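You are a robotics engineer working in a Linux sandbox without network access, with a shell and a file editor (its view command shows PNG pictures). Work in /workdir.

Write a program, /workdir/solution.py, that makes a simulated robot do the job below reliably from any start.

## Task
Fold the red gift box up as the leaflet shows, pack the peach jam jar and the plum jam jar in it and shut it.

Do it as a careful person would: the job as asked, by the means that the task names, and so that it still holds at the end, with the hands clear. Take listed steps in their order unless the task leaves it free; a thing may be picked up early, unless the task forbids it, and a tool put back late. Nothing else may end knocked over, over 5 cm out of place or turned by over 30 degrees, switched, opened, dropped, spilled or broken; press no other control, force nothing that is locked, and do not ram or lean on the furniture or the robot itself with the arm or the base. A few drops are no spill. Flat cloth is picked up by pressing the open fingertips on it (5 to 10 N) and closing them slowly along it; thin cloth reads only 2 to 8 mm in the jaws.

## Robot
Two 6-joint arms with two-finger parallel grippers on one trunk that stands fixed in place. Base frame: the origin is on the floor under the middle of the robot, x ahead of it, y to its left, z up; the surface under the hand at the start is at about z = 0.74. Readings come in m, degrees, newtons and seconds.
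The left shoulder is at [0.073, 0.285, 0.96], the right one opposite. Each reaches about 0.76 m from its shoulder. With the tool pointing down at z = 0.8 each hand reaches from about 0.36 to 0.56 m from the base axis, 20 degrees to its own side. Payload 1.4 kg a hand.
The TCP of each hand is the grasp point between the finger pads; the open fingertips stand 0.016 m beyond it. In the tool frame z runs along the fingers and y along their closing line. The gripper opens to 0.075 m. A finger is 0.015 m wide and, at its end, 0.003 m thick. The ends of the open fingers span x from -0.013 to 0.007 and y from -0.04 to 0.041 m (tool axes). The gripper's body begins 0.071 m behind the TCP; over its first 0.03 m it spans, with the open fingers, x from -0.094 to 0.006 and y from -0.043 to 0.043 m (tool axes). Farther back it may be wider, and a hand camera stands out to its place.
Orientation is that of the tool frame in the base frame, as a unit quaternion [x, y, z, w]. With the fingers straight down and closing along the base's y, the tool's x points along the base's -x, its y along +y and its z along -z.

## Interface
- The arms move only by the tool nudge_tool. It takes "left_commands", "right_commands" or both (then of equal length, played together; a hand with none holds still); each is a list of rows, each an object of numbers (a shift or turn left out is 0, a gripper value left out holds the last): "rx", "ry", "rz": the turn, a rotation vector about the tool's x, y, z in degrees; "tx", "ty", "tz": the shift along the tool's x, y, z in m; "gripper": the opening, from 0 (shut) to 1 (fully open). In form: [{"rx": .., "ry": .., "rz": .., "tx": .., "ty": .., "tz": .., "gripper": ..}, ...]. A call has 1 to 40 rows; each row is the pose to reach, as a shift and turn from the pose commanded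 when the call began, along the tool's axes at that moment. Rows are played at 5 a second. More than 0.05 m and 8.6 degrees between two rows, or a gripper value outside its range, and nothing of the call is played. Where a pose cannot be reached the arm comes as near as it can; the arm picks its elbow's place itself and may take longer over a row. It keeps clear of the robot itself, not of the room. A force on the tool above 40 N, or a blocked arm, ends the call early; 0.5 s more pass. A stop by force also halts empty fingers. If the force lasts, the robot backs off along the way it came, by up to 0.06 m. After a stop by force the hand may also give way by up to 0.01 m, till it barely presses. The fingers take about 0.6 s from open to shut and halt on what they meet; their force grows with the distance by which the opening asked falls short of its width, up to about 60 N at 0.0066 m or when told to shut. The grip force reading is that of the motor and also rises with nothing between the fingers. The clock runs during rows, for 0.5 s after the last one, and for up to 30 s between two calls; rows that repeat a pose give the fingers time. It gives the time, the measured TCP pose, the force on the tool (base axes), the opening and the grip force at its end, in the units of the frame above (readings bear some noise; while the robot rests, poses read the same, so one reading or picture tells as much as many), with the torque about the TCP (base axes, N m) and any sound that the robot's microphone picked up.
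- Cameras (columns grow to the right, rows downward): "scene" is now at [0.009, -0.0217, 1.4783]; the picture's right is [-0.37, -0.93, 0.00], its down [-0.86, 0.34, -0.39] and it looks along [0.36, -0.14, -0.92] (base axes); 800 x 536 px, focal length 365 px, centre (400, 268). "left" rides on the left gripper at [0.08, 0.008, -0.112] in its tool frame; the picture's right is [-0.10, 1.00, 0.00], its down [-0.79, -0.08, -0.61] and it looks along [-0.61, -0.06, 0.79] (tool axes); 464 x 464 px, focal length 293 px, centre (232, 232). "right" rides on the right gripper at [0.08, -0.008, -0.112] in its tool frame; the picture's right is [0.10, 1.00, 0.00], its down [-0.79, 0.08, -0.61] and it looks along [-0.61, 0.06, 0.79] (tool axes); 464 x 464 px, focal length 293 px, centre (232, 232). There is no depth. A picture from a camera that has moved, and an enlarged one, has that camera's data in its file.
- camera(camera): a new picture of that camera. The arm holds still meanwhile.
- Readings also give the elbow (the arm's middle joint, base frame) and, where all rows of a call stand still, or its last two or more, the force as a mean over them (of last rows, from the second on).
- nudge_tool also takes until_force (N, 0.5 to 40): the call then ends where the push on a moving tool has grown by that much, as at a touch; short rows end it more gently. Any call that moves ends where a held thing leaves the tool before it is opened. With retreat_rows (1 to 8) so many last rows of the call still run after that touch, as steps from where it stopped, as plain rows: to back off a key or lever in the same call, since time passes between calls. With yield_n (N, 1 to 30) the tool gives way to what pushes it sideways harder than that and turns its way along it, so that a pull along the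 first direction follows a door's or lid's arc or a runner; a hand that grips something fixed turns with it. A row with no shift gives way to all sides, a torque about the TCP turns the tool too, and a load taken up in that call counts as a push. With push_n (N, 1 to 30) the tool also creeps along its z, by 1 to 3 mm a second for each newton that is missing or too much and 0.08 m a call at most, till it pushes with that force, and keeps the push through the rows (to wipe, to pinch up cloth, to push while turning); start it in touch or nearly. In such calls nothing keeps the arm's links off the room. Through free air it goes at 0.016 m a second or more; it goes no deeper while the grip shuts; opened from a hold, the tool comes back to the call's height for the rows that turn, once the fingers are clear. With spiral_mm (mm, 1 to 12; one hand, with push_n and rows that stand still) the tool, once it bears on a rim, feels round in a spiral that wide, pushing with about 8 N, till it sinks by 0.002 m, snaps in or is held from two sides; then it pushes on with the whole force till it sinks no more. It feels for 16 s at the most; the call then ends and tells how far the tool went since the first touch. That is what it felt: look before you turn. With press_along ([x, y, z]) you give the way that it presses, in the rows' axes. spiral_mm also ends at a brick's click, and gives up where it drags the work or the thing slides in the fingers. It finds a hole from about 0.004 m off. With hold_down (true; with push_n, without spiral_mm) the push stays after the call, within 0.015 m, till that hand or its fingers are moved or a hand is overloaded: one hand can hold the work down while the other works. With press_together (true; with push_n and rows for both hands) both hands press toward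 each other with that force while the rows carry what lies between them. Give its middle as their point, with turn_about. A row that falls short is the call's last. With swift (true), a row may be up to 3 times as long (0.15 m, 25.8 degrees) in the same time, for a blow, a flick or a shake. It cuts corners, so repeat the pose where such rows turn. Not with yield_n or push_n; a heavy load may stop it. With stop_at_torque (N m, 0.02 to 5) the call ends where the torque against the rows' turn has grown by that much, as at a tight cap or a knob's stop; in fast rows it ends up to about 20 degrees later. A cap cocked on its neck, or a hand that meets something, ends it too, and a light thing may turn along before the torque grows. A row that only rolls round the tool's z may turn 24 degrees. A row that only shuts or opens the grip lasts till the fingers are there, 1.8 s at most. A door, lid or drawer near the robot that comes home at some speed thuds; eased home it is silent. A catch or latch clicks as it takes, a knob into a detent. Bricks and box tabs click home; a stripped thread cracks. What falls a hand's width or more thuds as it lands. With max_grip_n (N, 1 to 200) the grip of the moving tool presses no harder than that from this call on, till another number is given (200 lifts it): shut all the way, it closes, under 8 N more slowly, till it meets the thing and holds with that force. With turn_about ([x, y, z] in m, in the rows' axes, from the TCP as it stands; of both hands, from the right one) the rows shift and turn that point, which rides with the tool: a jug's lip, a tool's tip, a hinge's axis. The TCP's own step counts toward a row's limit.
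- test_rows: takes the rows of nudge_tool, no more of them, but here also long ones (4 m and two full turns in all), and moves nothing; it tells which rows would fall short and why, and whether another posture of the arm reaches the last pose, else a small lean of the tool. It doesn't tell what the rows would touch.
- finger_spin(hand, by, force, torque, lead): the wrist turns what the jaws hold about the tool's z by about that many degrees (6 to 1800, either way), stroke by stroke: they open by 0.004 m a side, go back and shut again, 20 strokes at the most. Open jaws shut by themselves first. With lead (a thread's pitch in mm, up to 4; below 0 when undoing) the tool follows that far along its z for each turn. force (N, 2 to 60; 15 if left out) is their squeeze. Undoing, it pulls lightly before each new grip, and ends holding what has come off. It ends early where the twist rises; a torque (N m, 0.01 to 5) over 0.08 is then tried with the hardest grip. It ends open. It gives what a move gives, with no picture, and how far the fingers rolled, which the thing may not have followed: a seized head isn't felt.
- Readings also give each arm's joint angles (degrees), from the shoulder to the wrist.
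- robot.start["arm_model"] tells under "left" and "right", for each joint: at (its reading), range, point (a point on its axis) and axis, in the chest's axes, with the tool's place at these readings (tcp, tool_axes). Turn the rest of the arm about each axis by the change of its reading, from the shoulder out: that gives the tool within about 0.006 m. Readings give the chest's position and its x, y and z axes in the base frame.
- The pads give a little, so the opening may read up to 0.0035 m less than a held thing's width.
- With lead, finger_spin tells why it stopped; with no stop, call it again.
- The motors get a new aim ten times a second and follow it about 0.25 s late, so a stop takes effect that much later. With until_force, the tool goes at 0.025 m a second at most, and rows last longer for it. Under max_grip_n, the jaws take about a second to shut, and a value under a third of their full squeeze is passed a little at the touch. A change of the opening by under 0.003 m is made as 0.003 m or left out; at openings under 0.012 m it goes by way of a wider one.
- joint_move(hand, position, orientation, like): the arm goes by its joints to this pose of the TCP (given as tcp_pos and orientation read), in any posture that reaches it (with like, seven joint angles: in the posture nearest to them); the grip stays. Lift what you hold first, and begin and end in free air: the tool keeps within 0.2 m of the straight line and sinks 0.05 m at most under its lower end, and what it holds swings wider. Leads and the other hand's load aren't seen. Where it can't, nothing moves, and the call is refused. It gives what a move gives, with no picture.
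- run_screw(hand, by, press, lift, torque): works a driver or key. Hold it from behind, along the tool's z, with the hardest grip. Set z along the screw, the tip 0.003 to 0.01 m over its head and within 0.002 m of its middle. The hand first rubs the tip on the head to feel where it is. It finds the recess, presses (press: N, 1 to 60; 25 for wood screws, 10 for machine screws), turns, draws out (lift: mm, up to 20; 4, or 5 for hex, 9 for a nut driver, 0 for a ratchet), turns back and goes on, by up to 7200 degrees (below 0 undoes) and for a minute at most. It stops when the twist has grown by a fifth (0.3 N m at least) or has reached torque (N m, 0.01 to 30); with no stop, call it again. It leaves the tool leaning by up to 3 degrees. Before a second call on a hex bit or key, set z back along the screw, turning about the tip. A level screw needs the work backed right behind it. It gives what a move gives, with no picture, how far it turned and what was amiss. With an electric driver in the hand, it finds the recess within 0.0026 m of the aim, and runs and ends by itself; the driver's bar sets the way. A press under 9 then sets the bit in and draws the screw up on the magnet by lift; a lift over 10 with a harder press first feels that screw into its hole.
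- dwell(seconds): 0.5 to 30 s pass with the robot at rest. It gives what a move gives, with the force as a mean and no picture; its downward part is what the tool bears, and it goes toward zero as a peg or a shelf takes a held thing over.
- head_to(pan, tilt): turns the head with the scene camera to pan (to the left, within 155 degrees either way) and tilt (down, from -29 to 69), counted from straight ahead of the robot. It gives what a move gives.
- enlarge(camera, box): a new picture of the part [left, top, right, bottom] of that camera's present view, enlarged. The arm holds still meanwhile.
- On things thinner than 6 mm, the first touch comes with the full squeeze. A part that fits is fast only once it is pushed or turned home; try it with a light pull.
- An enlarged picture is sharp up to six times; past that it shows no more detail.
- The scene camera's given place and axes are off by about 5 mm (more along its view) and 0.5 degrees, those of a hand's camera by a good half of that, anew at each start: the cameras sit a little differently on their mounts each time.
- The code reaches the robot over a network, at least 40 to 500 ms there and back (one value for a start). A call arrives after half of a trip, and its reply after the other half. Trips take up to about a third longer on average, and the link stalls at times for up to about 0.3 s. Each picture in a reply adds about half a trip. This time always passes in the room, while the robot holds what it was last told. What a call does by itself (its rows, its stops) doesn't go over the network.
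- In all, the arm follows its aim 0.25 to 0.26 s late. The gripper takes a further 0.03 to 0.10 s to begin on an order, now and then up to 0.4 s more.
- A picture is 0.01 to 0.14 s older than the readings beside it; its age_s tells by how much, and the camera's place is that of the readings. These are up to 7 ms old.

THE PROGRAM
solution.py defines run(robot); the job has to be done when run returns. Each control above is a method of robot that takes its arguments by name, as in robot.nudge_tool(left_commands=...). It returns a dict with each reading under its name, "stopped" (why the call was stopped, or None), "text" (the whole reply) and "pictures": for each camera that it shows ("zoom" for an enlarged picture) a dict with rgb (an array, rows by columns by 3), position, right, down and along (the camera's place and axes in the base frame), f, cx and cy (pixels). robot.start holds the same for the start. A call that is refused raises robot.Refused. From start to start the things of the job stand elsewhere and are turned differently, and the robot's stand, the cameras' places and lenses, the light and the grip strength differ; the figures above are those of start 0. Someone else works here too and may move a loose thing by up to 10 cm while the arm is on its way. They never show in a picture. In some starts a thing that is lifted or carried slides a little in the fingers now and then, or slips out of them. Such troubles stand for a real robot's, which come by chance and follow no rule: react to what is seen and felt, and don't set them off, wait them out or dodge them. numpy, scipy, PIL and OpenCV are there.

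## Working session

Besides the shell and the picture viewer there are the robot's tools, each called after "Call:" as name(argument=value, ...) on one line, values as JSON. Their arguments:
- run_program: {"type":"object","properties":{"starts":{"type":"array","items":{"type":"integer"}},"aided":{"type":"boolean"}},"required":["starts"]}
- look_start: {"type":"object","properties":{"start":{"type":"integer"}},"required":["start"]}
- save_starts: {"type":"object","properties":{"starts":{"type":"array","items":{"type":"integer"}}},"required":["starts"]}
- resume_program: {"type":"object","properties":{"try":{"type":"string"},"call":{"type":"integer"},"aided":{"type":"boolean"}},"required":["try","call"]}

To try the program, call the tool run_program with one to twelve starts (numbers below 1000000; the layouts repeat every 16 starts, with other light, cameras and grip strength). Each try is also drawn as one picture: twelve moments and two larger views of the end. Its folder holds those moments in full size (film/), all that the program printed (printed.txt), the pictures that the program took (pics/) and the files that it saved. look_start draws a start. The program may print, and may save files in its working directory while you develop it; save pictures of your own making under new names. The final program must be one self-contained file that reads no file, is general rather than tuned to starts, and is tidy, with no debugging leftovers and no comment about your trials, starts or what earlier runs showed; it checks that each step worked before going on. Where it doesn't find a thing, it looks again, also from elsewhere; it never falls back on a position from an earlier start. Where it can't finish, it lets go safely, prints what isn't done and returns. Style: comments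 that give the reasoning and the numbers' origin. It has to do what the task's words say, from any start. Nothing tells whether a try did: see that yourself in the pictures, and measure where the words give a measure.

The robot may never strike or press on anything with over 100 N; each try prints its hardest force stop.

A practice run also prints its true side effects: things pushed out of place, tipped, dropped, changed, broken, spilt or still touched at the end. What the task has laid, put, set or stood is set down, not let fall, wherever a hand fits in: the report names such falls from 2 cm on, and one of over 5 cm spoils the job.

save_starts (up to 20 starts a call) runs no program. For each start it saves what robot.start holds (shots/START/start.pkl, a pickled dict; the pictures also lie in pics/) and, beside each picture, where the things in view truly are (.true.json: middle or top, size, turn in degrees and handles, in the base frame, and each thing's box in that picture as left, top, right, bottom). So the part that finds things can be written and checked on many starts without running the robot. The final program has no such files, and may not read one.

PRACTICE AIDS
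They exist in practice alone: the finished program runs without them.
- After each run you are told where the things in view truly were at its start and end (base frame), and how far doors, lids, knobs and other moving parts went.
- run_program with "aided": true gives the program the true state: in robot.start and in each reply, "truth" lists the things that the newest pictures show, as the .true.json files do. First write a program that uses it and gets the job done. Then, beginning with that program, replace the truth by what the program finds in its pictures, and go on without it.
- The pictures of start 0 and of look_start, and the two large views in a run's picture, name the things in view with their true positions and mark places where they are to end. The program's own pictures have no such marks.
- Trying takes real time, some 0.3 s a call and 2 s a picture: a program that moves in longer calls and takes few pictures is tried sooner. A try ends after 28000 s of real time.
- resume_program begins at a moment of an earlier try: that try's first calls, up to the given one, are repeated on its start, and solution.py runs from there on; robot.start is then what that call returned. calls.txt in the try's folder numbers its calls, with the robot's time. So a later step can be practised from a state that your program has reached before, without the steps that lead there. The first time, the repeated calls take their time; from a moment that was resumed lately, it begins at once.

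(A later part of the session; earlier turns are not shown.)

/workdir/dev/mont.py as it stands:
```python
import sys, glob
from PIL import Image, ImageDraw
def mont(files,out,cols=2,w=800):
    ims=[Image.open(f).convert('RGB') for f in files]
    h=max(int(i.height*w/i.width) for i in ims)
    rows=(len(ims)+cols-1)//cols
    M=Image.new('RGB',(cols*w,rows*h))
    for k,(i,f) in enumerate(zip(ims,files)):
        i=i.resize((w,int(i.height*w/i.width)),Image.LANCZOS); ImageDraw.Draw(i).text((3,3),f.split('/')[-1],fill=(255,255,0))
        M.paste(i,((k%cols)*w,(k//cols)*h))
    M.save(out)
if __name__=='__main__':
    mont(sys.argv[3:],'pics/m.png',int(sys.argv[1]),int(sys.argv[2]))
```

Call:
run_program(starts=[208,209,210,211,212,214,217,218,220,221,222,223], aided=false)

```text
start 208: the program ran to its end; ended at 780 s after 349 calls; force stops 0; side effects: none; picture: runs/063_start208/film.png
truly, at the start (base frame, m): red gift box middle [0.279, -0.14, 0.741], turned -121.0 degrees; peach jam jar middle [0.415, 0.109, 0.761], turned -147.0 degrees; red gift box inside top [0.283, -0.142, 0.743], turned -121.0 degrees; plum jam jar middle [0.267, -0.422, 0.761], turned 124.0 degrees; red gift box right lid wing middle [0.379, -0.324, 0.741], turned to 0.0 degrees (shut 90.0, open 0.0); red gift box right back ear middle [0.297, -0.285, 0.741], turned to 0.0 degrees (shut 90.0, open 0.0); red gift box lid middle [0.434, -0.232, 0.741], turned to -0.0 degrees (shut 90.0, open 0.0); red gift box right outer wall middle [0.214, -0.25, 0.741], turned to -0.0 degrees (shut 90.0, open 0.0); red gift box right wall top middle [0.195, -0.282, 0.741], turned to 0.0 degrees (shut 90.0, open 0.0); red gift box back wall middle [0.357, -0.186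, 0.741], turned to -0.0 degrees (shut 90.0, open 0.0); red gift box right inner wall middle [0.177, -0.314, 0.741], turned to 0.0 degrees (shut 90.0, open 0.0); red gift box tuck flap middle [0.507, -0.275, 0.741], turned to -0.0 degrees (shut 90.0, open 0.0); red gift box left lid wing middle [0.488, -0.139, 0.741], turned to 0.0 degrees (shut 90.0, open 0.0); red gift box left back ear middle [0.415, -0.087, 0.741], turned to 0.0 degrees (shut 90.0, open 0.0); red gift box front wall middle [0.202, -0.094, 0.741], turned to 0.0 degrees (shut 90.0, open 0.0); red gift box left inner wall middle [0.382, 0.033, 0.741], turned to 0.0 degrees (shut 90.0, open 0.0)
truly, at the end (base frame, m): red gift box middle [0.408, -0.001, 0.741], turned -95.0 degrees; peach jam jar middle [0.409, 0.037, 0.764], turned -151.0 degrees; red gift box right wall top middle [0.401, -0.091, 0.81], turned to 89.5 degrees (shut 90.0, open 0.0); red gift box left wall top middle [0.415, 0.089, 0.81], turned to 90.2 degrees (shut 90.0, open 0.0); red gift box right front ear middle [0.369, -0.088, 0.774], turned to 89.5 degrees (shut 90.0, open 0.0); red gift box right outer wall middle [0.4, -0.094, 0.776], turned to 89.6 degrees (shut 90.0, open 0.0); red gift box left front ear middle [0.383, 0.091, 0.774], turned to 89.5 degrees (shut 90.0, open 0.0); red gift box right inner wall middle [0.401, -0.087, 0.776], turned to 89.9 degrees (shut 90.0, open 0.0); red gift box left outer wall middle [0.415, 0.092, 0.776], turned to 89.6 degrees (shut 90.0, open 0.0)
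truly, parts that move: red gift box right lid wing turns from 90 (shut) to 0 (open) degrees: 0 at the start, 0 to 172 on the way, 103.2 at the end; red gift box right back ear turns from 90 (shut) to 0 (open) degrees: 0 at the start, 0 to 172 on the way, 89.5 at the end; red gift box lid turns from 90 (shut) to 0 (open) degrees: -0 at the start, -1.3 to 91.3 on the way, 91.3 at the end; red gift box right outer wall turns from 90 (shut) to 0 (open) degrees: -0 at the start, -0 to 90.4 on the way, 89.6 at the end; red gift box right wall top turns from 90 (shut) to 0 (open) degrees: 0 at the start, 0 to 93.3 on the way, 89.5 at the end; red gift box back wall turns from 90 (shut) to 0 (open) degrees: -0 at the start, -0.2 to 91.1 on the way, 91.1 at the end; red gift box right inner wall turns from 90 (shut) to 0 (open) degrees: 0 at the start, 0 to 110.8 on the way, 89.9 at the end; red gift box tuck flap turns from 90 (shut) to 0 (open) degrees: -0 at the start, -0 to 114.8 on the way, 88.3 at the end
calibrate
shift jar peach left
shift jar plum right
begin folding
begin folding
begin folding
slide
calibrate
turn front ear left
slide
turn front ear right
slide
raise back ear right
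raise back ear left
raise walls
pack jar peach left
pack jar plum right
shut lid
Done: the box is folded, holds both jars and is shut.

start 209: the program ran to its end; ended at 939 s after 356 calls; force stops 1, the hardest at 40 N; side effects: none; picture: runs/063_start209/film.png
truly, at the start (base frame, m): red gift box middle [0.523, -0.17, 0.741], turned 17.0 degrees; peach jam jar middle [0.41, 0.271, 0.761], turned -102.0 degrees; red gift box inside top [0.522, -0.166, 0.743], turned 17.0 degrees; plum jam jar middle [0.542, -0.447, 0.761], turned -83.0 degrees; red gift box left inner wall middle [0.33, -0.229, 0.741], turned to 0.0 degrees (shut 90.0, open 0.0); red gift box left wall top middle [0.365, -0.218, 0.741], turned to 0.0 degrees (shut 90.0, open 0.0); red gift box left outer wall middle [0.401, -0.207, 0.741], turned to -0.0 degrees (shut 90.0, open 0.0); red gift box left back ear middle [0.387, -0.118, 0.741], turned to 0.0 degrees (shut 90.0, open 0.0); red gift box left front ear middle [0.439, -0.289, 0.741], turned to -0.0 degrees (shut 90.0, open 0.0); red gift box left lid wing middle [0.368, -0.03, 0.741], turned to 0.0 degrees (shut 90.0, open 0.0); red gift box back wall middle [0.496, -0.083, 0.741], turned to -0.0 degrees (shut 90.0, open 0.0); red gift box lid middle [0.471, 0.002, 0.741], turned to -0.0 degrees (shut 90.0, open 0.0); red gift box front wall middle [0.549, -0.256, 0.741], turned to 0.0 degrees (shut 90.0, open 0.0); red gift box tuck flap middle [0.446, 0.083, 0.741], turned to -0.0 degrees (shut 90.0, open 0.0)
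truly, at the end (base frame, m): red gift box middle [0.408, -0.006, 0.741], turned -98.0 degrees; peach jam jar middle [0.405, 0.03, 0.764], turned -110.0 degrees; red gift box right wall top middle [0.395, -0.095, 0.81], turned to 88.9 degrees (shut 90.0, open 0.0); red gift box right outer wall middle [0.394, -0.098, 0.776], turned to 89.6 degrees (shut 90.0, open 0.0); red gift box right front ear middle [0.364, -0.09, 0.774], turned to 89.5 degrees (shut 90.0, open 0.0); red gift box left wall top middle [0.422, 0.083, 0.81], turned to 89.9 degrees (shut 90.0, open 0.0); red gift box left front ear middle [0.39, 0.088, 0.774], turned to 89.5 degrees (shut 90.0, open 0.0); red gift box right inner wall middle [0.396, -0.091, 0.776], turned to 90.5 degrees (shut 90.0, open 0.0)
truly, parts that move: red gift box left inner wall turns from 90 (shut) to 0 (open) degrees: 0 at the start, 0 to 110.5 on the way, 89.5 at the end; red gift box left wall top turns from 90 (shut) to 0 (open) degrees: 0 at the start, 0 to 99.4 on the way, 89.9 at the end; red gift box left outer wall turns from 90 (shut) to 0 (open) degrees: -0 at the start, -0.1 to 90.4 on the way, 89.6 at the end; red gift box left back ear turns from 90 (shut) to 0 (open) degrees: 0 at the start, 0 to 172 on the way, 89.5 at the end; red gift box left front ear turns from 90 (shut) to 0 (open) degrees: -0 at the start, -49.3 to 165.4 on the way, 89.5 at the end; red gift box left lid wing turns from 90 (shut) to 0 (open) degrees: 0 at the start, 0 to 172 on the way, 100 at the end; red gift box back wall turns from 90 (shut) to 0 (open) degrees: -0 at the start, -0 to 91.1 on the way, 90.9 at the end; red gift box lid turns from 90 (shut) to 0 (open) degrees: -0 at the start, -1 to 91.5 on the way, 91.5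 at the end
calibrate
shift jar peach left
begin folding
begin folding
slide
calibrate
turn front ear left
turn front ear left
turn front ear right
turn front ear right
raise back ear left
raise back ear right
raise walls
    broken off: stopped in row 9 (left hand): the force on the tool passed its limit at 40 N (the readings are from after the stop); the commanded pose is now the measured one
slide
raise walls
pack jar plum right
pack jar peach left
shut lid
Done: the box is folded, holds both jars and is shut.

start 210: the program ran to its end; ended at 807 s after 353 calls; force stops 0; side effects: none; picture: runs/063_start210/film.png
truly, at the start (base frame, m): red gift box middle [0.408, -0.059, 0.741], turned -94.0 degrees; peach jam jar middle [0.488, 0.273, 0.761], turned -65.0 degrees; red gift box inside top [0.412, -0.059, 0.743], turned -94.0 degrees; plum jam jar middle [0.243, -0.339, 0.761], turned -74.0 degrees; red gift box left front ear middle [0.326, 0.062, 0.741], turned to -0.0 degrees (shut 90.0, open 0.0); red gift box left wall top middle [0.418, 0.106, 0.741], turned to 0.0 degrees (shut 90.0, open 0.0); red gift box left outer wall middle [0.416, 0.069, 0.741], turned to -0.0 degrees (shut 90.0, open 0.0); red gift box left inner wall middle [0.42, 0.143, 0.741], turned to 0.0 degrees (shut 90.0, open 0.0); red gift box right front ear middle [0.312, -0.168, 0.741], turned to -0.0 degrees (shut 90.0, open 0.0); red gift box front wall middle [0.318, -0.053, 0.741], turned to 0.0 degrees (shut 90.0, open 0.0); red gift box right outer wall middle [0.4, -0.186, 0.741], turned to -0.0 degrees (shut 90.0, open 0.0); red gift box right wall top middle [0.397, -0.223, 0.741], turned to 0.0 degrees (shut 90.0, open 0.0); red gift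 box left back ear middle [0.504, 0.051, 0.741], turned to 0.0 degrees (shut 90.0, open 0.0); red gift box right inner wall middle [0.395, -0.26, 0.741], turned to 0.0 degrees (shut 90.0, open 0.0); red gift box right back ear middle [0.489, -0.179, 0.741], turned to 0.0 degrees (shut 90.0, open 0.0); red gift box back wall middle [0.498, -0.064, 0.741], turned to -0.0 degrees (shut 90.0, open 0.0)
truly, at the end (base frame, m): red gift box middle [0.407, -0.004, 0.741], turned -93.0 degrees; peach jam jar middle [0.405, 0.032, 0.764], turned -68.0 degrees; red gift box right wall top middle [0.403, -0.094, 0.81], turned to 89.8 degrees (shut 90.0, open 0.0); red gift box right front ear middle [0.371, -0.092, 0.774], turned to 89.5 degrees (shut 90.0, open 0.0); red gift box left wall top middle [0.412, 0.087, 0.81], turned to 89.5 degrees (shut 90.0, open 0.0); red gift box right outer wall middle [0.402, -0.097, 0.776], turned to 89.6 degrees (shut 90.0, open 0.0); red gift box left front ear middle [0.38, 0.088, 0.774], turned to 89.5 degrees (shut 90.0, open 0.0); red gift box right inner wall middle [0.403, -0.09, 0.776], turned to 89.5 degrees (shut 90.0, open 0.0)
truly, parts that move: red gift box left front ear turns from 90 (shut) to 0 (open) degrees: -0 at the start, -75.9 to 165.9 on the way, 89.5 at the end; red gift box left wall top turns from 90 (shut) to 0 (open) degrees: 0 at the start, 0 to 99.5 on the way, 89.5 at the end; red gift box left outer wall turns from 90 (shut) to 0 (open) degrees: -0 at the start, -0 to 90.4 on the way, 89.6 at the end; red gift box left inner wall turns from 90 (shut) to 0 (open) degrees: 0 at the start, 0 to 106.7 on the way, 89.9 at the end; red gift box right front ear turns from 90 (shut) to 0 (open) degrees: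 -0 at the start, -75.9 to 166.5 on the way, 89.5 at the end; red gift box front wall turns from 90 (shut) to 0 (open) degrees: 0 at the start, 0 to 160.7 on the way, 89.3 at the end; red gift box right outer wall turns from 90 (shut) to 0 (open) degrees: -0 at the start, -0 to 90.4 on the way, 89.6 at the end; red gift box right wall top turns from 90 (shut) to 0 (open) degrees: 0 at the start, 0 to 99.4 on the way, 89.8 at the end
calibrate
shift jar peach left
shift jar plum right
begin folding
begin folding
begin folding
slide
calibrate
turn front ear left
turn front ear left
turn front ear right
turn front ear right
raise back ear right
raise back ear left
raise walls
pack jar peach left
pack jar plum right
shut lid
Done: the box is folded, holds both jars and is shut.

start 211: the program ran to its end; ended at 873 s after 339 calls; force stops 0; side effects: none; picture: runs/063_start211/film.png
truly, at the start (base frame, m): red gift box middle [0.315, 0.026, 0.741], turned -61.0 degrees; peach jam jar middle [0.432, 0.442, 0.761], turned -4.0 degrees; red gift box inside top [0.319, 0.028, 0.743], turned -61.0 degrees; plum jam jar middle [0.406, -0.322, 0.761], turned -87.0 degrees; red gift box front wall middle [0.236, -0.017, 0.741], turned to 0.0 degrees (shut 90.0, open 0.0); red gift box right front ear middle [0.293, -0.118, 0.741], turned to -0.0 degrees (shut 90.0, open 0.0); red gift box left outer wall middle [0.253, 0.138, 0.741], turned to -0.0 degrees (shut 90.0, open 0.0); red gift box left back ear middle [0.337, 0.17, 0.741], turned to 0.0 degrees (shut 90.0, open 0.0); red gift box left wall top middle [0.235, 0.17, 0.741], turned to 0.0 degrees (shut 90.0, open 0.0); red gift box right outer wall middle [0.377, -0.085, 0.741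], turned to -0.0 degrees (shut 90.0, open 0.0); red gift box left inner wall middle [0.217, 0.203, 0.741], turned to 0.0 degrees (shut 90.0, open 0.0); red gift box right wall top middle [0.395, -0.118, 0.741], turned to 0.0 degrees (shut 90.0, open 0.0); red gift box left front ear middle [0.181, 0.084, 0.741], turned to -0.0 degrees (shut 90.0, open 0.0); red gift box left lid wing middle [0.42, 0.207, 0.741], turned to 0.0 degrees (shut 90.0, open 0.0); red gift box back wall middle [0.394, 0.071, 0.741], turned to -0.0 degrees (shut 90.0, open 0.0); red gift box right inner wall middle [0.413, -0.15, 0.741], turned to 0.0 degrees (shut 90.0, open 0.0)
truly, at the end (base frame, m): red gift box middle [0.424, 0.014, 0.741], turned -94.0 degrees; peach jam jar middle [0.418, 0.05, 0.764], turned -10.0 degrees; red gift box left wall top middle [0.43, 0.104, 0.81], turned to 89.8 degrees (shut 90.0, open 0.0); red gift box right wall top middle [0.417, -0.076, 0.81], turned to 89.9 degrees (shut 90.0, open 0.0); red gift box left front ear middle [0.398, 0.106, 0.774], turned to 89.5 degrees (shut 90.0, open 0.0); red gift box right front ear middle [0.386, -0.074, 0.774], turned to 89.5 degrees (shut 90.0, open 0.0); red gift box left outer wall middle [0.43, 0.107, 0.776], turned to 89.6 degrees (shut 90.0, open 0.0); red gift box right outer wall middle [0.417, -0.08, 0.776], turned to 89.6 degrees (shut 90.0, open 0.0)
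truly, parts that move: red gift box front wall turns from 90 (shut) to 0 (open) degrees: 0 at the start, 0 to 160.4 on the way, 89.3 at the end; red gift box right front ear turns from 90 (shut) to 0 (open) degrees: -0 at the start, -75.1 to 166 on the way, 89.5 at the end; red gift box left outer wall turns from 90 (shut) to 0 (open) degrees: -0 at the start, -0 to 90.4 on the way, 89.6 at the end; red gift box left back ear turns from 90 (shut) to 0 (open) degrees: 0 at the start, 0 to 172 on the way, 89.5 at the end; red gift box left wall top turns from 90 (shut) to 0 (open) degrees: 0 at the start, 0 to 99.4 on the way, 89.8 at the end; red gift box right outer wall turns from 90 (shut) to 0 (open) degrees: -0 at the start, -0 to 90.4 on the way, 89.6 at the end; red gift box left inner wall turns from 90 (shut) to 0 (open) degrees: 0 at the start, 0 to 102.1 on the way, 89.6 at the end; red gift box right wall top turns from 90 (shut) to 0 (open) degrees: 0 at the start, 0 to 99.4 on the way, 89.9 at the end
calibrate
shift jar plum right
begin folding
begin folding
begin folding
slide
calibrate
turn front ear left
slide
turn front ear right
slide
raise back ear right
raise back ear left
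raise walls
pack jar peach left
pack jar plum right
shut lid
Done: the box is folded, holds both jars and is shut.

start 212: the program ran to its end; ended at 832 s after 397 calls; force stops 0; side effects: none; picture: runs/063_start212/film.png
truly, at the start (base frame, m): red gift box middle [0.453, 0.066, 0.741], turned -12.0 degrees; peach jam jar middle [0.511, 0.417, 0.761], turned 83.0 degrees; red gift box inside top [0.454, 0.07, 0.743], turned -12.0 degrees; plum jam jar middle [0.439, -0.266, 0.761], turned 17.0 degrees; red gift box left back ear middle [0.359, 0.177, 0.741], turned to 0.0 degrees (shut 90.0, open 0.0); red gift box left lid wing middle [0.385, 0.264, 0.741], turned to 0.0 degrees (shut 90.0, open 0.0); red gift box left front ear middle [0.322, 0.002, 0.741], turned to -0.0 degrees (shut 90.0, open 0.0); red gift box left outer wall middle [0.328, 0.092, 0.741], turned to -0.0 degrees (shut 90.0, open 0.0); red gift box left wall top middle [0.292, 0.1, 0.741], turned to 0.0 degrees (shut 90.0, open 0.0); red gift box left inner wall middle [0.256, 0.108, 0.741], turned to 0.0 degrees (shut 90.0, open 0.0); red gift box back wall middle [0.472, 0.155, 0.741], turned to -0.0 degrees (shut 90.0, open 0.0); red gift box front wall middle [0.435, -0.022, 0.741], turned to 0.0 degrees (shut 90.0, open 0.0); red gift box lid middle [0.49, 0.242, 0.741], turned to -0.0 degrees (shut 90.0, open 0.0); red gift box tuck flap middle [0.508, 0.325, 0.741], turned to -0.0 degrees (shut 90.0, open 0.0); red gift box right front ear middle [0.547, -0.045, 0.741], turned to -0.0 degrees (shut 90.0, open 0.0); red gift box right back ear middle [0.584, 0.129, 0.741], turned to 0.0 degrees (shut 90.0, open 0.0)
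truly, at the end (base frame, m): red gift box middle [0.4, 0.002, 0.741], turned -93.0 degrees; peach jam jar middle [0.396, 0.038, 0.764], turned 79.0 degrees; red gift box left wall top middle [0.404, 0.092, 0.81], turned to 90.1 degrees (shut 90.0, open 0.0); red gift box right wall top middle [0.395, -0.088, 0.81], turned to 90.2 degrees (shut 90.0, open 0.0); red gift box left front ear middle [0.373, 0.094, 0.774], turned to 89.5 degrees (shut 90.0, open 0.0); red gift box left outer wall middle [0.404, 0.096, 0.776], turned to 89.6 degrees (shut 90.0, open 0.0); red gift box right front ear middle [0.363, -0.086, 0.774], turned to 89.5 degrees (shut 90.0, open 0.0); red gift box right outer wall middle [0.395, -0.091, 0.776], turned to 89.6 degrees (shut 90.0, open 0.0); red gift box left inner wall middle [0.404, 0.088, 0.776], turned to 89.3 degrees (shut 90.0, open 0.0); red gift box right inner wall middle [0.395, -0.084, 0.776], turned to 89.2 degrees (shut 90.0, open 0.0)
truly, parts that move: red gift box left back ear turns from 90 (shut) to 0 (open) degrees: 0 at the start, 0 to 172 on the way, 89.5 at the end; red gift box left lid wing turns from 90 (shut) to 0 (open) degrees: 0 at the start, 0 to 172 on the way, 99.6 at the end; red gift box left front ear turns from 90 (shut) to 0 (open) degrees: -0 at the start, -75.7 to 166 on the way, 89.5 at the end; red gift box left outer wall turns from 90 (shut) to 0 (open) degrees: -0 at the start, -0 to 90.4 on the way, 89.6 at the end; red gift box left wall top turns from 90 (shut) to 0 (open) degrees: 0 at the start, 0 to 99.4 on the way, 90.1 at the end; red gift box left inner wall turns from 90 (shut) to 0 (open) degrees: 0 at the start, 0 to 103.1 on the way, 89.3 at the end; red gift box back wall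 turns from 90 (shut) to 0 (open) degrees: -0 at the start, -0 to 91.1 on the way, 91.1 at the end; red gift box front wall turns from 90 (shut) to 0 (open) degrees: 0 at the start, 0 to 160.7 on the way, 89.3 at the end
calibrate
shift jar plum right
begin folding
slide
calibrate
turn front ear left
turn front ear left
turn front ear right
turn front ear right
raise back ear left
raise back ear right
raise walls
pack jar peach left
    broken off: the peach jar has been moved
pack jar peach left
    broken off: the peach jar has been moved
pack jar peach left
    broken off: the peach jar has been moved
pack jar peach left
    broken off: the peach jar has been moved
pack jar peach left
    broken off: the peach jar has been moved
pack jar peach left
    broken off: the peach jar has been moved
pack jar peach left
    broken off: the peach jar has been moved
pack jar peach left
    broken off: the peach jar has been moved
pack jar peach left
    broken off: the peach jar has been moved
pack jar peach left
pack jar plum right
shut lid
Done: the box is folded, holds both jars and is shut.

start 214: the program ran to its end; ended at 818 s after 333 calls; force stops 0; side effects: none; picture: runs/063_start214/film.png
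truly, at the start (base frame, m): red gift box middle [0.369, 0.094, 0.741], turned -157.0 degrees; peach jam jar middle [0.314, 0.37, 0.761], turned 165.0 degrees; red gift box inside top [0.371, 0.09, 0.743], turned -157.0 degrees; plum jam jar middle [0.344, -0.392, 0.761], turned 4.0 degrees; red gift box front wall middle [0.334, 0.177, 0.741], turned to 0.0 degrees (shut 90.0, open 0.0); red gift box left front ear middle [0.44, 0.221, 0.741], turned to -0.0 degrees (shut 90.0, open 0.0); red gift box right front ear middle [0.228, 0.131, 0.741], turned to -0.0 degrees (shut 90.0, open 0.0); red gift box left outer wall middle [0.486, 0.144, 0.741], turned to -0.0 degrees (shut 90.0, open 0.0); red gift box right outer wall middle [0.252, 0.044, 0.741], turned to -0.0 degrees (shut 90.0, open 0.0); red gift box left wall top middle [0.521, 0.159, 0.741], turned to 0.0 degrees (shut 90.0, open 0.0); red gift box right wall top middle [0.217, 0.029, 0.741], turned to 0.0 degrees (shut 90.0, open 0.0); red gift box back wall middle [0.405, 0.011, 0.741], turned to -0.0 degrees (shut 90.0, open 0.0); red gift box left inner wall middle [0.554, 0.173, 0.741], turned to 0.0 degrees (shut 90.0, open 0.0); red gift box left back ear middle [0.51, 0.057, 0.741], turned to 0.0 degrees (shut 90.0, open 0.0); red gift box right inner wall middle [0.184, 0.015, 0.741], turned to 0.0 degrees (shut 90.0, open 0.0); red gift box right back ear middle [0.298, -0.033, 0.741], turned to 0.0 degrees (shut 90.0, open 0.0)
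truly, at the end (base frame, m): red gift box middle [0.405, 0.001, 0.741], turned -94.0 degrees; peach jam jar middle [0.4, 0.036, 0.764], turned 130.0 degrees; red gift box left wall top middle [0.412, 0.091, 0.81], turned to 90.0 degrees (shut 90.0, open 0.0); red gift box right wall top middle [0.398, -0.089, 0.81], turned to 89.5 degrees (shut 90.0, open 0.0); red gift box left front ear middle [0.38, 0.093, 0.774], turned to 89.5 degrees (shut 90.0, open 0.0); red gift box left outer wall middle [0.412, 0.094, 0.776], turned to 89.6 degrees (shut 90.0, open 0.0); red gift box right front ear middle [0.367, -0.087, 0.774], turned to 89.5 degrees (shut 90.0, open 0.0)
truly, parts that move: red gift box front wall turns from 90 (shut) to 0 (open) degrees: 0 at the start, 0 to 160.9 on the way, 89.3 at the end; red gift box left front ear turns from 90 (shut) to 0 (open) degrees: -0 at the start, -76.6 to 165.5 on the way, 89.5 at the end; red gift box right front ear turns from 90 (shut) to 0 (open) degrees: -0 at the start, -76.6 to 164.7 on the way, 89.5 at the end; red gift box left outer wall turns from 90 (shut) to 0 (open) degrees: -0 at the start, -0 to 90.4 on the way, 89.6 at the end; red gift box right outer wall turns from 90 (shut) to 0 (open) degrees: -0 at the start, -0.4 to 90.4 on the way, 89.6 at the end; red gift box left wall top turns from 90 (shut) to 0 (open) degrees: 0 at the start, 0 to 98.7 on the way, 90 at the end; red gift box right wall top turns from 90 (shut) to 0 (open) degrees: 0 at the start, 0 to 98.8 on the way, 89.5 at the end; red gift box back wall turns from 90 (shut) to 0 (open) degrees: -0 at the start, -0 to 91.1 on the way, 91.1 at the end
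calibrate
shift jar peach left
shift jar plum right
begin folding
slide
calibrate
turn front ear left
turn front ear left
turn front ear right
turn front ear right
raise back ear left
raise back ear right
raise walls
pack jar peach left
pack jar plum right
shut lid
Done: the box is folded, holds both jars and is shut.

start 217: the program ran to its end; ended at 835 s after 341 calls; force stops 0; side effects: none; picture: runs/063_start217/film.png
truly, at the start (base frame, m): red gift box middle [0.267, 0.016, 0.741], turned -110.0 degrees; peach jam jar middle [0.463, 0.341, 0.761], turned -59.0 degrees; red gift box inside top [0.271, 0.015, 0.743], turned -110.0 degrees; plum jam jar middle [0.272, -0.27, 0.761], turned -60.0 degrees; red gift box right outer wall middle [0.223, -0.104, 0.741], turned to -0.0 degrees (shut 90.0, open 0.0); red gift box right back ear middle [0.311, -0.123, 0.741], turned to 0.0 degrees (shut 90.0, open 0.0); red gift box right wall top middle [0.211, -0.139, 0.741], turned to 0.0 degrees (shut 90.0, open 0.0); red gift box right inner wall middle [0.198, -0.173, 0.741], turned to 0.0 degrees (shut 90.0, open 0.0); red gift box back wall middle [0.352, -0.015, 0.741], turned to -0.0 degrees (shut 90.0, open 0.0); red gift box right front ear middle [0.144, -0.061, 0.741], turned to -0.0 degrees (shut 90.0, open 0.0); red gift box right lid wing middle [0.399, -0.146, 0.741], turned to 0.0 degrees (shut 90.0, open 0.0); red gift box front wall middle [0.183, 0.047, 0.741], turned to 0.0 degrees (shut 90.0, open 0.0); red gift box lid middle [0.436, -0.046, 0.741], turned to -0.0 degrees (shut 90.0, open 0.0); red gift box left back ear middle [0.391, 0.093, 0.741], turned to 0.0 degrees (shut 90.0, open 0.0); red gift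 box left outer wall middle [0.311, 0.136, 0.741], turned to -0.0 degrees (shut 90.0, open 0.0); red gift box left front ear middle [0.223, 0.155, 0.741], turned to -0.0 degrees (shut 90.0, open 0.0)
truly, at the end (base frame, m): red gift box middle [0.414, -0.007, 0.741], turned -93.0 degrees; peach jam jar middle [0.411, 0.026, 0.764], turned -60.0 degrees; red gift box right wall top middle [0.409, -0.097, 0.809], turned to 91.1 degrees (shut 90.0, open 0.0); red gift box right front ear middle [0.378, -0.095, 0.774], turned to 89.5 degrees (shut 90.0, open 0.0); red gift box left wall top middle [0.418, 0.083, 0.81], turned to 89.9 degrees (shut 90.0, open 0.0); red gift box right outer wall middle [0.409, -0.1, 0.776], turned to 89.6 degrees (shut 90.0, open 0.0); red gift box left front ear middle [0.387, 0.085, 0.774], turned to 89.5 degrees (shut 90.0, open 0.0); red gift box right inner wall middle [0.41, -0.093, 0.776], turned to 88.3 degrees (shut 90.0, open 0.0)
truly, parts that move: red gift box right outer wall turns from 90 (shut) to 0 (open) degrees: -0 at the start, -0 to 90.4 on the way, 89.6 at the end; red gift box right back ear turns from 90 (shut) to 0 (open) degrees: 0 at the start, 0 to 172 on the way, 89.5 at the end; red gift box right wall top turns from 90 (shut) to 0 (open) degrees: 0 at the start, 0 to 99.5 on the way, 91.1 at the end; red gift box right inner wall turns from 90 (shut) to 0 (open) degrees: 0 at the start, 0 to 98.7 on the way, 88.3 at the end; red gift box back wall turns from 90 (shut) to 0 (open) degrees: -0 at the start, -0.4 to 91.1 on the way, 91 at the end; red gift box right front ear turns from 90 (shut) to 0 (open) degrees: -0 at the start, -74.4 to 166.3 on the way, 89.5 at the end; red gift box right lid wing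 turns from 90 (shut) to 0 (open) degrees: 0 at the start, 0 to 172 on the way, 103.2 at the end; red gift box front wall turns from 90 (shut) to 0 (open) degrees: 0 at the start, 0 to 160.2 on the way, 89.3 at the end
calibrate
shift jar peach left
shift jar plum right
begin folding
begin folding
begin folding
slide
calibrate
turn front ear left
slide
turn front ear right
slide
raise back ear right
raise back ear left
raise walls
pack jar peach left
pack jar plum right
shut lid
Done: the box is folded, holds both jars and is shut.

start 218: the program ran to its end; ended at 780 s after 340 calls; force stops 0; side effects: none; picture: runs/063_start218/film.png
truly, at the start (base frame, m): red gift box middle [0.473, 0.114, 0.741], turned 180.0 degrees; peach jam jar middle [0.351, 0.377, 0.761], turned -92.0 degrees; red gift box inside top [0.473, 0.11, 0.743], turned 180.0 degrees; plum jam jar middle [0.421, -0.369, 0.761], turned 124.0 degrees; red gift box right front ear middle [0.358, 0.203, 0.741], turned to -0.0 degrees (shut 90.0, open 0.0); red gift box right lid wing middle [0.365, -0.065, 0.741], turned to 0.0 degrees (shut 90.0, open 0.0); red gift box right wall top middle [0.308, 0.115, 0.741], turned to 0.0 degrees (shut 90.0, open 0.0); red gift box right outer wall middle [0.346, 0.114, 0.741], turned to -0.0 degrees (shut 90.0, open 0.0); red gift box right inner wall middle [0.271, 0.115, 0.741], turned to 0.0 degrees (shut 90.0, open 0.0); red gift box right back ear middle [0.358, 0.025, 0.741], turned to 0.0 degrees (shut 90.0, open 0.0); red gift box tuck flap middle [0.472, -0.151, 0.741], turned to -0.0 degrees (shut 90.0, open 0.0); red gift box front wall middle [0.473, 0.204, 0.741], turned to 0.0 degrees (shut 90.0, open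 0.0); red gift box lid middle [0.472, -0.066, 0.741], turned to -0.0 degrees (shut 90.0, open 0.0); red gift box back wall middle [0.473, 0.023, 0.741], turned to -0.0 degrees (shut 90.0, open 0.0); red gift box left lid wing middle [0.58, -0.066, 0.741], turned to 0.0 degrees (shut 90.0, open 0.0); red gift box left front ear middle [0.588, 0.203, 0.741], turned to -0.0 degrees (shut 90.0, open 0.0)
truly, at the end (base frame, m): red gift box middle [0.413, 0.015, 0.741], turned -84.0 degrees; peach jam jar middle [0.402, 0.05, 0.764], turned -116.0 degrees; red gift box left wall top middle [0.403, 0.105, 0.81], turned to 89.2 degrees (shut 90.0, open 0.0); red gift box left front ear middle [0.372, 0.102, 0.774], turned to 89.5 degrees (shut 90.0, open 0.0); red gift box left outer wall middle [0.403, 0.108, 0.776], turned to 89.6 degrees (shut 90.0, open 0.0); red gift box left inner wall middle [0.404, 0.101, 0.776], turned to 90.1 degrees (shut 90.0, open 0.0); red gift box left lid wing middle [0.406, 0.091, 0.783], turned to 103.2 degrees (shut 90.0, open 0.0); red gift box right wall top middle [0.422, -0.074, 0.81], turned to 89.3 degrees (shut 90.0, open 0.0); red gift box right front ear middle [0.391, -0.078, 0.774], turned to 89.5 degrees (shut 90.0, open 0.0)
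truly, parts that move: red gift box right front ear turns from 90 (shut) to 0 (open) degrees: -0 at the start, -47.1 to 165.5 on the way, 89.5 at the end; red gift box right lid wing turns from 90 (shut) to 0 (open) degrees: 0 at the start, -0.2 to 172 on the way, 99.7 at the end; red gift box right wall top turns from 90 (shut) to 0 (open) degrees: 0 at the start, 0 to 99.4 on the way, 89.3 at the end; red gift box right outer wall turns from 90 (shut) to 0 (open) degrees: -0 at the start, -0.2 to 90.4 on the way, 89.6 at the end; red gift box right inner wall turns from 90 (shut) to 0 (open) degrees: 0 at the start, 0 to 111.7 on the way, 90.1 at the end; red gift box right back ear turns from 90 (shut) to 0 (open) degrees: 0 at the start, 0 to 172 on the way, 89.5 at the end; red gift box tuck flap turns from 90 (shut) to 0 (open) degrees: -0 at the start, -0 to 114.7 on the way, 88.2 at the end; red gift box front wall turns from 90 (shut) to 0 (open) degrees: 0 at the start, 0 to 152.5 on the way, 89.3 at the end
calibrate
shift jar peach left
shift jar plum right
begin folding
begin folding
slide
calibrate
turn front ear left
turn front ear left
turn front ear right
turn front ear right
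raise back ear left
raise back ear right
raise walls
pack jar peach left
pack jar plum right
shut lid
Done: the box is folded, holds both jars and is shut.

start 220: the program ran to its end; ended at 735 s after 340 calls; force stops 0; side effects: none; picture: runs/063_start220/film.png
truly, at the start (base frame, m): red gift box middle [0.42, -0.073, 0.741], turned -27.0 degrees; peach jam jar middle [0.351, 0.188, 0.761], turned -70.0 degrees; red gift box inside top [0.421, -0.069, 0.743], turned -27.0 degrees; plum jam jar middle [0.456, -0.318, 0.761], turned 88.0 degrees; red gift box left inner wall middle [0.239, 0.018, 0.741], turned to -0.0 degrees (shut 90.0, open 0.0); red gift box left wall top middle [0.272, 0.002, 0.741], turned to -0.0 degrees (shut 90.0, open 0.0); red gift box left outer wall middle [0.306, -0.015, 0.741], turned to -0.0 degrees (shut 90.0, open 0.0); red gift box left back ear middle [0.357, 0.059, 0.741], turned to 0.0 degrees (shut 90.0, open 0.0); red gift box left front ear middle [0.277, -0.1, 0.741], turned to -0.0 degrees (shut 90.0, open 0.0); red gift box left lid wing middle [0.404, 0.136, 0.741], turned to 0.0 degrees (shut 90.0, open 0.0); red gift box back wall middle [0.46, 0.008, 0.741], turned to -0.0 degrees (shut 90.0, open 0.0); red gift box front wall middle [0.379, -0.153, 0.741], turned to 0.0 degrees (shut 90.0, open 0.0); red gift box lid middle [0.5, 0.088, 0.741], turned to -0.0 degrees (shut 90.0, open 0.0); red gift box tuck flap middle [0.538, 0.164, 0.741], turned to -0.0 degrees (shut 90.0, open 0.0); red gift box right back ear middle [0.562, -0.045, 0.741], turned to 0.0 degrees (shut 90.0, open 0.0); red gift box right outer wall middle [0.533, -0.13, 0.741], turned to -0.0 degrees (shut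 90.0, open 0.0)
truly, at the end (base frame, m): red gift box middle [0.414, -0.006, 0.741], turned -94.0 degrees; peach jam jar middle [0.411, 0.03, 0.764], turned -74.0 degrees; red gift box right wall top middle [0.408, -0.096, 0.81], turned to 89.9 degrees (shut 90.0, open 0.0); red gift box left wall top middle [0.42, 0.084, 0.81], turned to 89.7 degrees (shut 90.0, open 0.0); red gift box right front ear middle [0.376, -0.094, 0.774], turned to 89.5 degrees (shut 90.0, open 0.0); red gift box right outer wall middle [0.408, -0.099, 0.776], turned to 89.6 degrees (shut 90.0, open 0.0); red gift box left front ear middle [0.388, 0.086, 0.774], turned to 89.5 degrees (shut 90.0, open 0.0); red gift box right inner wall middle [0.408, -0.092, 0.776], turned to 89.5 degrees (shut 90.0, open 0.0); red gift box left outer wall middle [0.42, 0.088, 0.776], turned to 89.6 degrees (shut 90.0, open 0.0)
truly, parts that move: red gift box left inner wall turns from 90 (shut) to 0 (open) degrees: -0 at the start, -0 to 107.2 on the way, 89.7 at the end; red gift box left wall top turns from 90 (shut) to 0 (open) degrees: -0 at the start, -0 to 99.5 on the way, 89.7 at the end; red gift box left outer wall turns from 90 (shut) to 0 (open) degrees: -0 at the start, -0 to 90.4 on the way, 89.6 at the end; red gift box left back ear turns from 90 (shut) to 0 (open) degrees: 0 at the start, 0 to 172 on the way, 89.5 at the end; red gift box left front ear turns from 90 (shut) to 0 (open) degrees: -0 at the start, -76.7 to 165.7 on the way, 89.5 at the end; red gift box left lid wing turns from 90 (shut) to 0 (open) degrees: 0 at the start, 0 to 172 on the way, 99.5 at the end; red gift box back wall turns from 90 (shut) to 0 (open) degrees: -0 at the start, -0 to 91.1 on the way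, 90.9 at the end; red gift box front wall turns from 90 (shut) to 0 (open) degrees: 0 at the start, 0 to 160.9 on the way, 89.3 at the end
calibrate
shift jar peach left
shift jar plum right
begin folding
slide
calibrate
turn front ear left
turn front ear left
turn front ear right
turn front ear right
raise back ear left
raise back ear right
raise walls
pack jar peach left
    broken off: the peach jar has been moved
pack jar peach left
pack jar plum right
shut lid
Done: the box is folded, holds both jars and is shut.

start 221: the program ran to its end; ended at 901 s after 361 calls; force stops 0; side effects: none; picture: runs/063_start221/film.png
truly, at the start (base frame, m): red gift box middle [0.393, 0.063, 0.741], turned -83.0 degrees; peach jam jar middle [0.379, 0.373, 0.761], turned 123.0 degrees; red gift box inside top [0.397, 0.063, 0.743], turned -83.0 degrees; plum jam jar middle [0.475, -0.242, 0.761], turned 105.0 degrees; red gift box left wall top middle [0.374, 0.227, 0.741], turned to 0.0 degrees (shut 90.0, open 0.0); red gift box left outer wall middle [0.378, 0.19, 0.741], turned to -0.0 degrees (shut 90.0, open 0.0); red gift box left front ear middle [0.291, 0.167, 0.741], turned to -0.0 degrees (shut 90.0, open 0.0); red gift box left inner wall middle [0.37, 0.263, 0.741], turned to 0.0 degrees (shut 90.0, open 0.0); red gift box left back ear middle [0.468, 0.188, 0.741], turned to 0.0 degrees (shut 90.0, open 0.0); red gift box front wall middle [0.303, 0.053, 0.741], turned to 0.0 degrees (shut 90.0, open 0.0); red gift box back wall middle [0.483, 0.073, 0.741], turned to -0.0 degrees (shut 90.0, open 0.0); red gift box left lid wing middle [0.559, 0.19, 0.741], turned to 0.0 degrees (shut 90.0, open 0.0); red gift box right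 front ear middle [0.318, -0.062, 0.741], turned to -0.0 degrees (shut 90.0, open 0.0); red gift box lid middle [0.571, 0.084, 0.741], turned to -0.0 degrees (shut 90.0, open 0.0); red gift box right outer wall middle [0.408, -0.064, 0.741], turned to -0.0 degrees (shut 90.0, open 0.0); red gift box right back ear middle [0.495, -0.041, 0.741], turned to 0.0 degrees (shut 90.0, open 0.0)
truly, at the end (base frame, m): red gift box middle [0.406, 0.006, 0.741], turned -92.0 degrees; peach jam jar middle [0.4, 0.041, 0.764], turned 120.0 degrees; red gift box right wall top middle [0.402, -0.084, 0.81], turned to 89.3 degrees (shut 90.0, open 0.0); red gift box left wall top middle [0.41, 0.097, 0.81], turned to 89.3 degrees (shut 90.0, open 0.0); red gift box left front ear middle [0.378, 0.098, 0.774], turned to 89.5 degrees (shut 90.0, open 0.0); red gift box right front ear middle [0.371, -0.082, 0.774], turned to 89.5 degrees (shut 90.0, open 0.0); red gift box right outer wall middle [0.402, -0.087, 0.776], turned to 89.6 degrees (shut 90.0, open 0.0); red gift box left outer wall middle [0.41, 0.1, 0.776], turned to 89.6 degrees (shut 90.0, open 0.0)
truly, parts that move: red gift box left wall top turns from 90 (shut) to 0 (open) degrees: 0 at the start, 0 to 98.2 on the way, 89.3 at the end; red gift box left outer wall turns from 90 (shut) to 0 (open) degrees: -0 at the start, -0 to 90.4 on the way, 89.6 at the end; red gift box left front ear turns from 90 (shut) to 0 (open) degrees: -0 at the start, -74.2 to 166.5 on the way, 89.5 at the end; red gift box left inner wall turns from 90 (shut) to 0 (open) degrees: 0 at the start, 0 to 107.9 on the way, 90.1 at the end; red gift box left back ear turns from 90 (shut) to 0 (open) degrees: 0 at the start, 0 to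 172 on the way, 89.5 at the end; red gift box front wall turns from 90 (shut) to 0 (open) degrees: 0 at the start, 0 to 160.2 on the way, 89.3 at the end; red gift box back wall turns from 90 (shut) to 0 (open) degrees: -0 at the start, -0.1 to 91.1 on the way, 91.1 at the end; red gift box left lid wing turns from 90 (shut) to 0 (open) degrees: 0 at the start, 0 to 172 on the way, 99.9 at the end
calibrate
shift jar peach left
shift jar plum right
begin folding
begin folding
begin folding
begin folding
slide
calibrate
turn front ear left
turn front ear left
turn front ear right
turn front ear right
raise back ear right
raise back ear left
raise walls
pack jar peach left
pack jar plum right
shut lid
Done: the box is folded, holds both jars and is shut.

start 222: the program ran to its end; ended at 790 s after 318 calls; force stops 0; side effects: none; picture: runs/063_start222/film.png
truly, at the start (base frame, m): red gift box middle [0.374, 0.066, 0.741], turned 176.0 degrees; peach jam jar middle [0.348, 0.435, 0.761], turned -14.0 degrees; red gift box inside top [0.374, 0.062, 0.743], turned 176.0 degrees; plum jam jar middle [0.409, -0.286, 0.761], turned -45.0 degrees; red gift box right front ear middle [0.265, 0.162, 0.741], turned to -0.0 degrees (shut 90.0, open 0.0); red gift box front wall middle [0.38, 0.156, 0.741], turned to 0.0 degrees (shut 90.0, open 0.0); red gift box right outer wall middle [0.247, 0.074, 0.741], turned to -0.0 degrees (shut 90.0, open 0.0); red gift box right wall top middle [0.21, 0.077, 0.741], turned to -0.0 degrees (shut 90.0, open 0.0); red gift box right inner wall middle [0.173, 0.079, 0.741], turned to -0.0 degrees (shut 90.0, open 0.0); red gift box right back ear middle [0.253, -0.015, 0.741], turned to 0.0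 degrees (shut 90.0, open 0.0); red gift box tuck flap middle [0.356, -0.198, 0.741], turned to -0.0 degrees (shut 90.0, open 0.0); red gift box back wall middle [0.368, -0.025, 0.741], turned to -0.0 degrees (shut 90.0, open 0.0); red gift box left front ear middle [0.495, 0.147, 0.741], turned to -0.0 degrees (shut 90.0, open 0.0); red gift box left outer wall middle [0.501, 0.057, 0.741], turned to -0.0 degrees (shut 90.0, open 0.0); red gift box right lid wing middle [0.255, -0.106, 0.741], turned to 0.0 degrees (shut 90.0, open 0.0); red gift box left wall top middle [0.539, 0.055, 0.741], turned to 0.0 degrees (shut 90.0, open 0.0)
truly, at the end (base frame, m): red gift box middle [0.414, 0.002, 0.741], turned -86.0 degrees; peach jam jar middle [0.404, 0.037, 0.764], turned -40.0 degrees; red gift box left wall top middle [0.406, 0.092, 0.81], turned to 89.5 degrees (shut 90.0, open 0.0); red gift box right wall top middle [0.421, -0.088, 0.81], turned to 89.2 degrees (shut 90.0, open 0.0); red gift box right front ear middle [0.389, -0.091, 0.774], turned to 89.5 degrees (shut 90.0, open 0.0); red gift box left front ear middle [0.375, 0.089, 0.774], turned to 89.5 degrees (shut 90.0, open 0.0); red gift box left outer wall middle [0.406, 0.095, 0.776], turned to 89.6 degrees (shut 90.0, open 0.0); red gift box right outer wall middle [0.421, -0.092, 0.776], turned to 89.6 degrees (shut 90.0, open 0.0)
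truly, parts that move: red gift box right front ear turns from 90 (shut) to 0 (open) degrees: -0 at the start, -73.4 to 165.8 on the way, 89.5 at the end; red gift box front wall turns from 90 (shut) to 0 (open) degrees: 0 at the start, 0 to 160 on the way, 89.3 at the end; red gift box right outer wall turns from 90 (shut) to 0 (open) degrees: -0 at the start, -0.1 to 90.4 on the way, 89.6 at the end; red gift box right wall top turns from 90 (shut) to 0 (open) degrees: -0 at the start, -0 to 99.3 on the way, 89.2 at the end; red gift box right inner wall turns from 90 (shut) to 0 (open) degrees: -0 at the start, -0 to 110.3 on the way, 90.2 at the end; red gift box right back ear turns from 90 (shut) to 0 (open) degrees: 0 at the start, 0 to 172 on the way, 89.5 at the end; red gift box tuck flap turns from 90 (shut) to 0 (open) degrees: -0 at the start, -0 to 114.7 on the way, 88.3 at the end; red gift box back wall turns from 90 (shut) to 0 (open) degrees: -0 at the start, -0 to 91.1 on the way, 91 at the end
calibrate
shift jar plum right
begin folding
slide
calibrate
turn front ear left
turn front ear left
turn front ear right
turn front ear right
raise back ear left
raise back ear right
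raise walls
pack jar peach left
pack jar plum right
shut lid
Done: the box is folded, holds both jars and is shut.

start 223: the program ran to its end; ended at 750 s after 333 calls; force stops 0; side effects: none; picture: runs/063_start223/film.png
truly, at the start (base frame, m): red gift box middle [0.385, -0.063, 0.741], turned -7.0 degrees; peach jam jar middle [0.396, 0.323, 0.761], turned -144.0 degrees; red gift box inside top [0.385, -0.059, 0.743], turned -7.0 degrees; plum jam jar middle [0.282, -0.354, 0.761], turned -50.0 degrees; red gift box left back ear middle [0.281, 0.039, 0.741], turned to 0.0 degrees (shut 90.0, open 0.0); red gift box left lid wing middle [0.3, 0.128, 0.741], turned to 0.0 degrees (shut 90.0, open 0.0); red gift box left front ear middle [0.26, -0.138, 0.741], turned to -0.0 degrees (shut 90.0, open 0.0); red gift box left outer wall middle [0.258, -0.048, 0.741], turned to -0.0 degrees (shut 90.0, open 0.0); red gift box left wall top middle [0.221, -0.043, 0.741], turned to -0.0 degrees (shut 90.0, open 0.0); red gift box front wall middle [0.374, -0.152, 0.741], turned to 0.0 degrees (shut 90.0, open 0.0); red gift box left inner wall middle [0.184, -0.039, 0.741], turned to -0.0 degrees (shut 90.0, open 0.0); red gift box back wall middle [0.395, 0.027, 0.741], turned to -0.0 degrees (shut 90.0, open 0.0); red gift box lid middle [0.406, 0.115, 0.741], turned to -0.0 degrees (shut 90.0, open 0.0); red gift box tuck flap middle [0.416, 0.2, 0.741], turned to -0.0 degrees (shut 90.0, open 0.0); red gift box right front ear middle [0.488, -0.165, 0.741], turned to -0.0 degrees (shut 90.0, open 0.0); red gift box right lid wing middle [0.512, 0.102, 0.741], turned to 0.0 degrees (shut 90.0, open 0.0)
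truly, at the end (base frame, m): red gift box middle [0.415, 0.0, 0.741], turned -93.0 degrees; peach jam jar middle [0.412, 0.036, 0.764], turned -148.0 degrees; red gift box right wall top middle [0.41, -0.09, 0.81], turned to 89.4 degrees (shut 90.0, open 0.0); red gift box left wall top middle [0.419, 0.09, 0.81], turned to 89.2 degrees (shut 90.0, open 0.0); red gift box left front ear middle [0.388, 0.092, 0.774], turned to 89.5 degrees (shut 90.0, open 0.0); red gift box right front ear middle [0.379, -0.088, 0.774], turned to 89.5 degrees (shut 90.0, open 0.0); red gift box right outer wall middle [0.41, -0.093, 0.776], turned to 89.6 degrees (shut 90.0, open 0.0); red gift box left outer wall middle [0.419, 0.094, 0.776], turned to 89.6 degrees (shut 90.0, open 0.0)
truly, parts that move: red gift box left back ear turns from 90 (shut) to 0 (open) degrees: 0 at the start, 0 to 172 on the way, 89.5 at the end; red gift box left lid wing turns from 90 (shut) to 0 (open) degrees: 0 at the start, 0 to 172 on the way, 99.6 at the end; red gift box left front ear turns from 90 (shut) to 0 (open) degrees: -0 at the start, -74.4 to 166.7 on the way, 89.5 at the end; red gift box left outer wall turns from 90 (shut) to 0 (open) degrees: -0 at the start, -0 to 90.4 on the way, 89.6 at the end; red gift box left wall top turns from 90 (shut) to 0 (open) degrees: -0 at the start, -0 to 99.4 on the way, 89.2 at the end; red gift box front wall turns from 90 (shut) to 0 (open) degrees: 0 at the start, 0 to 160.3 on the way, 89.3 at the end; red gift box left inner wall turns from 90 (shut) to 0 (open) degrees: -0 at the start, -0 to 107.9 on the way, 90.2 at the end; red gift box back wall turns from 90 (shut) to 0 (open) degrees: -0 at the start, -0 to 91.1 on the way, 90.9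 at the end
calibrate
shift jar peach left
shift jar plum right
begin folding
slide
calibrate
turn front ear left
turn front ear left
turn front ear right
turn front ear right
raise back ear left
raise back ear right
raise walls
pack jar peach left
pack jar plum right
shut lid
Done: the box is folded, holds both jars and is shut.
```

```bash
cd /workdir
cmp solution.py dev/old/final_v1.py && echo same; for s in 208 209 210 211 212 214 217 218 220 221 222 223; do ls runs/063_start$s/pics/*zoom.png | tail -1; done > /tmp/last.txt; python3 dev/mont.py 4 400 $(cat /tmp/last.txt)
```

```text
same
```

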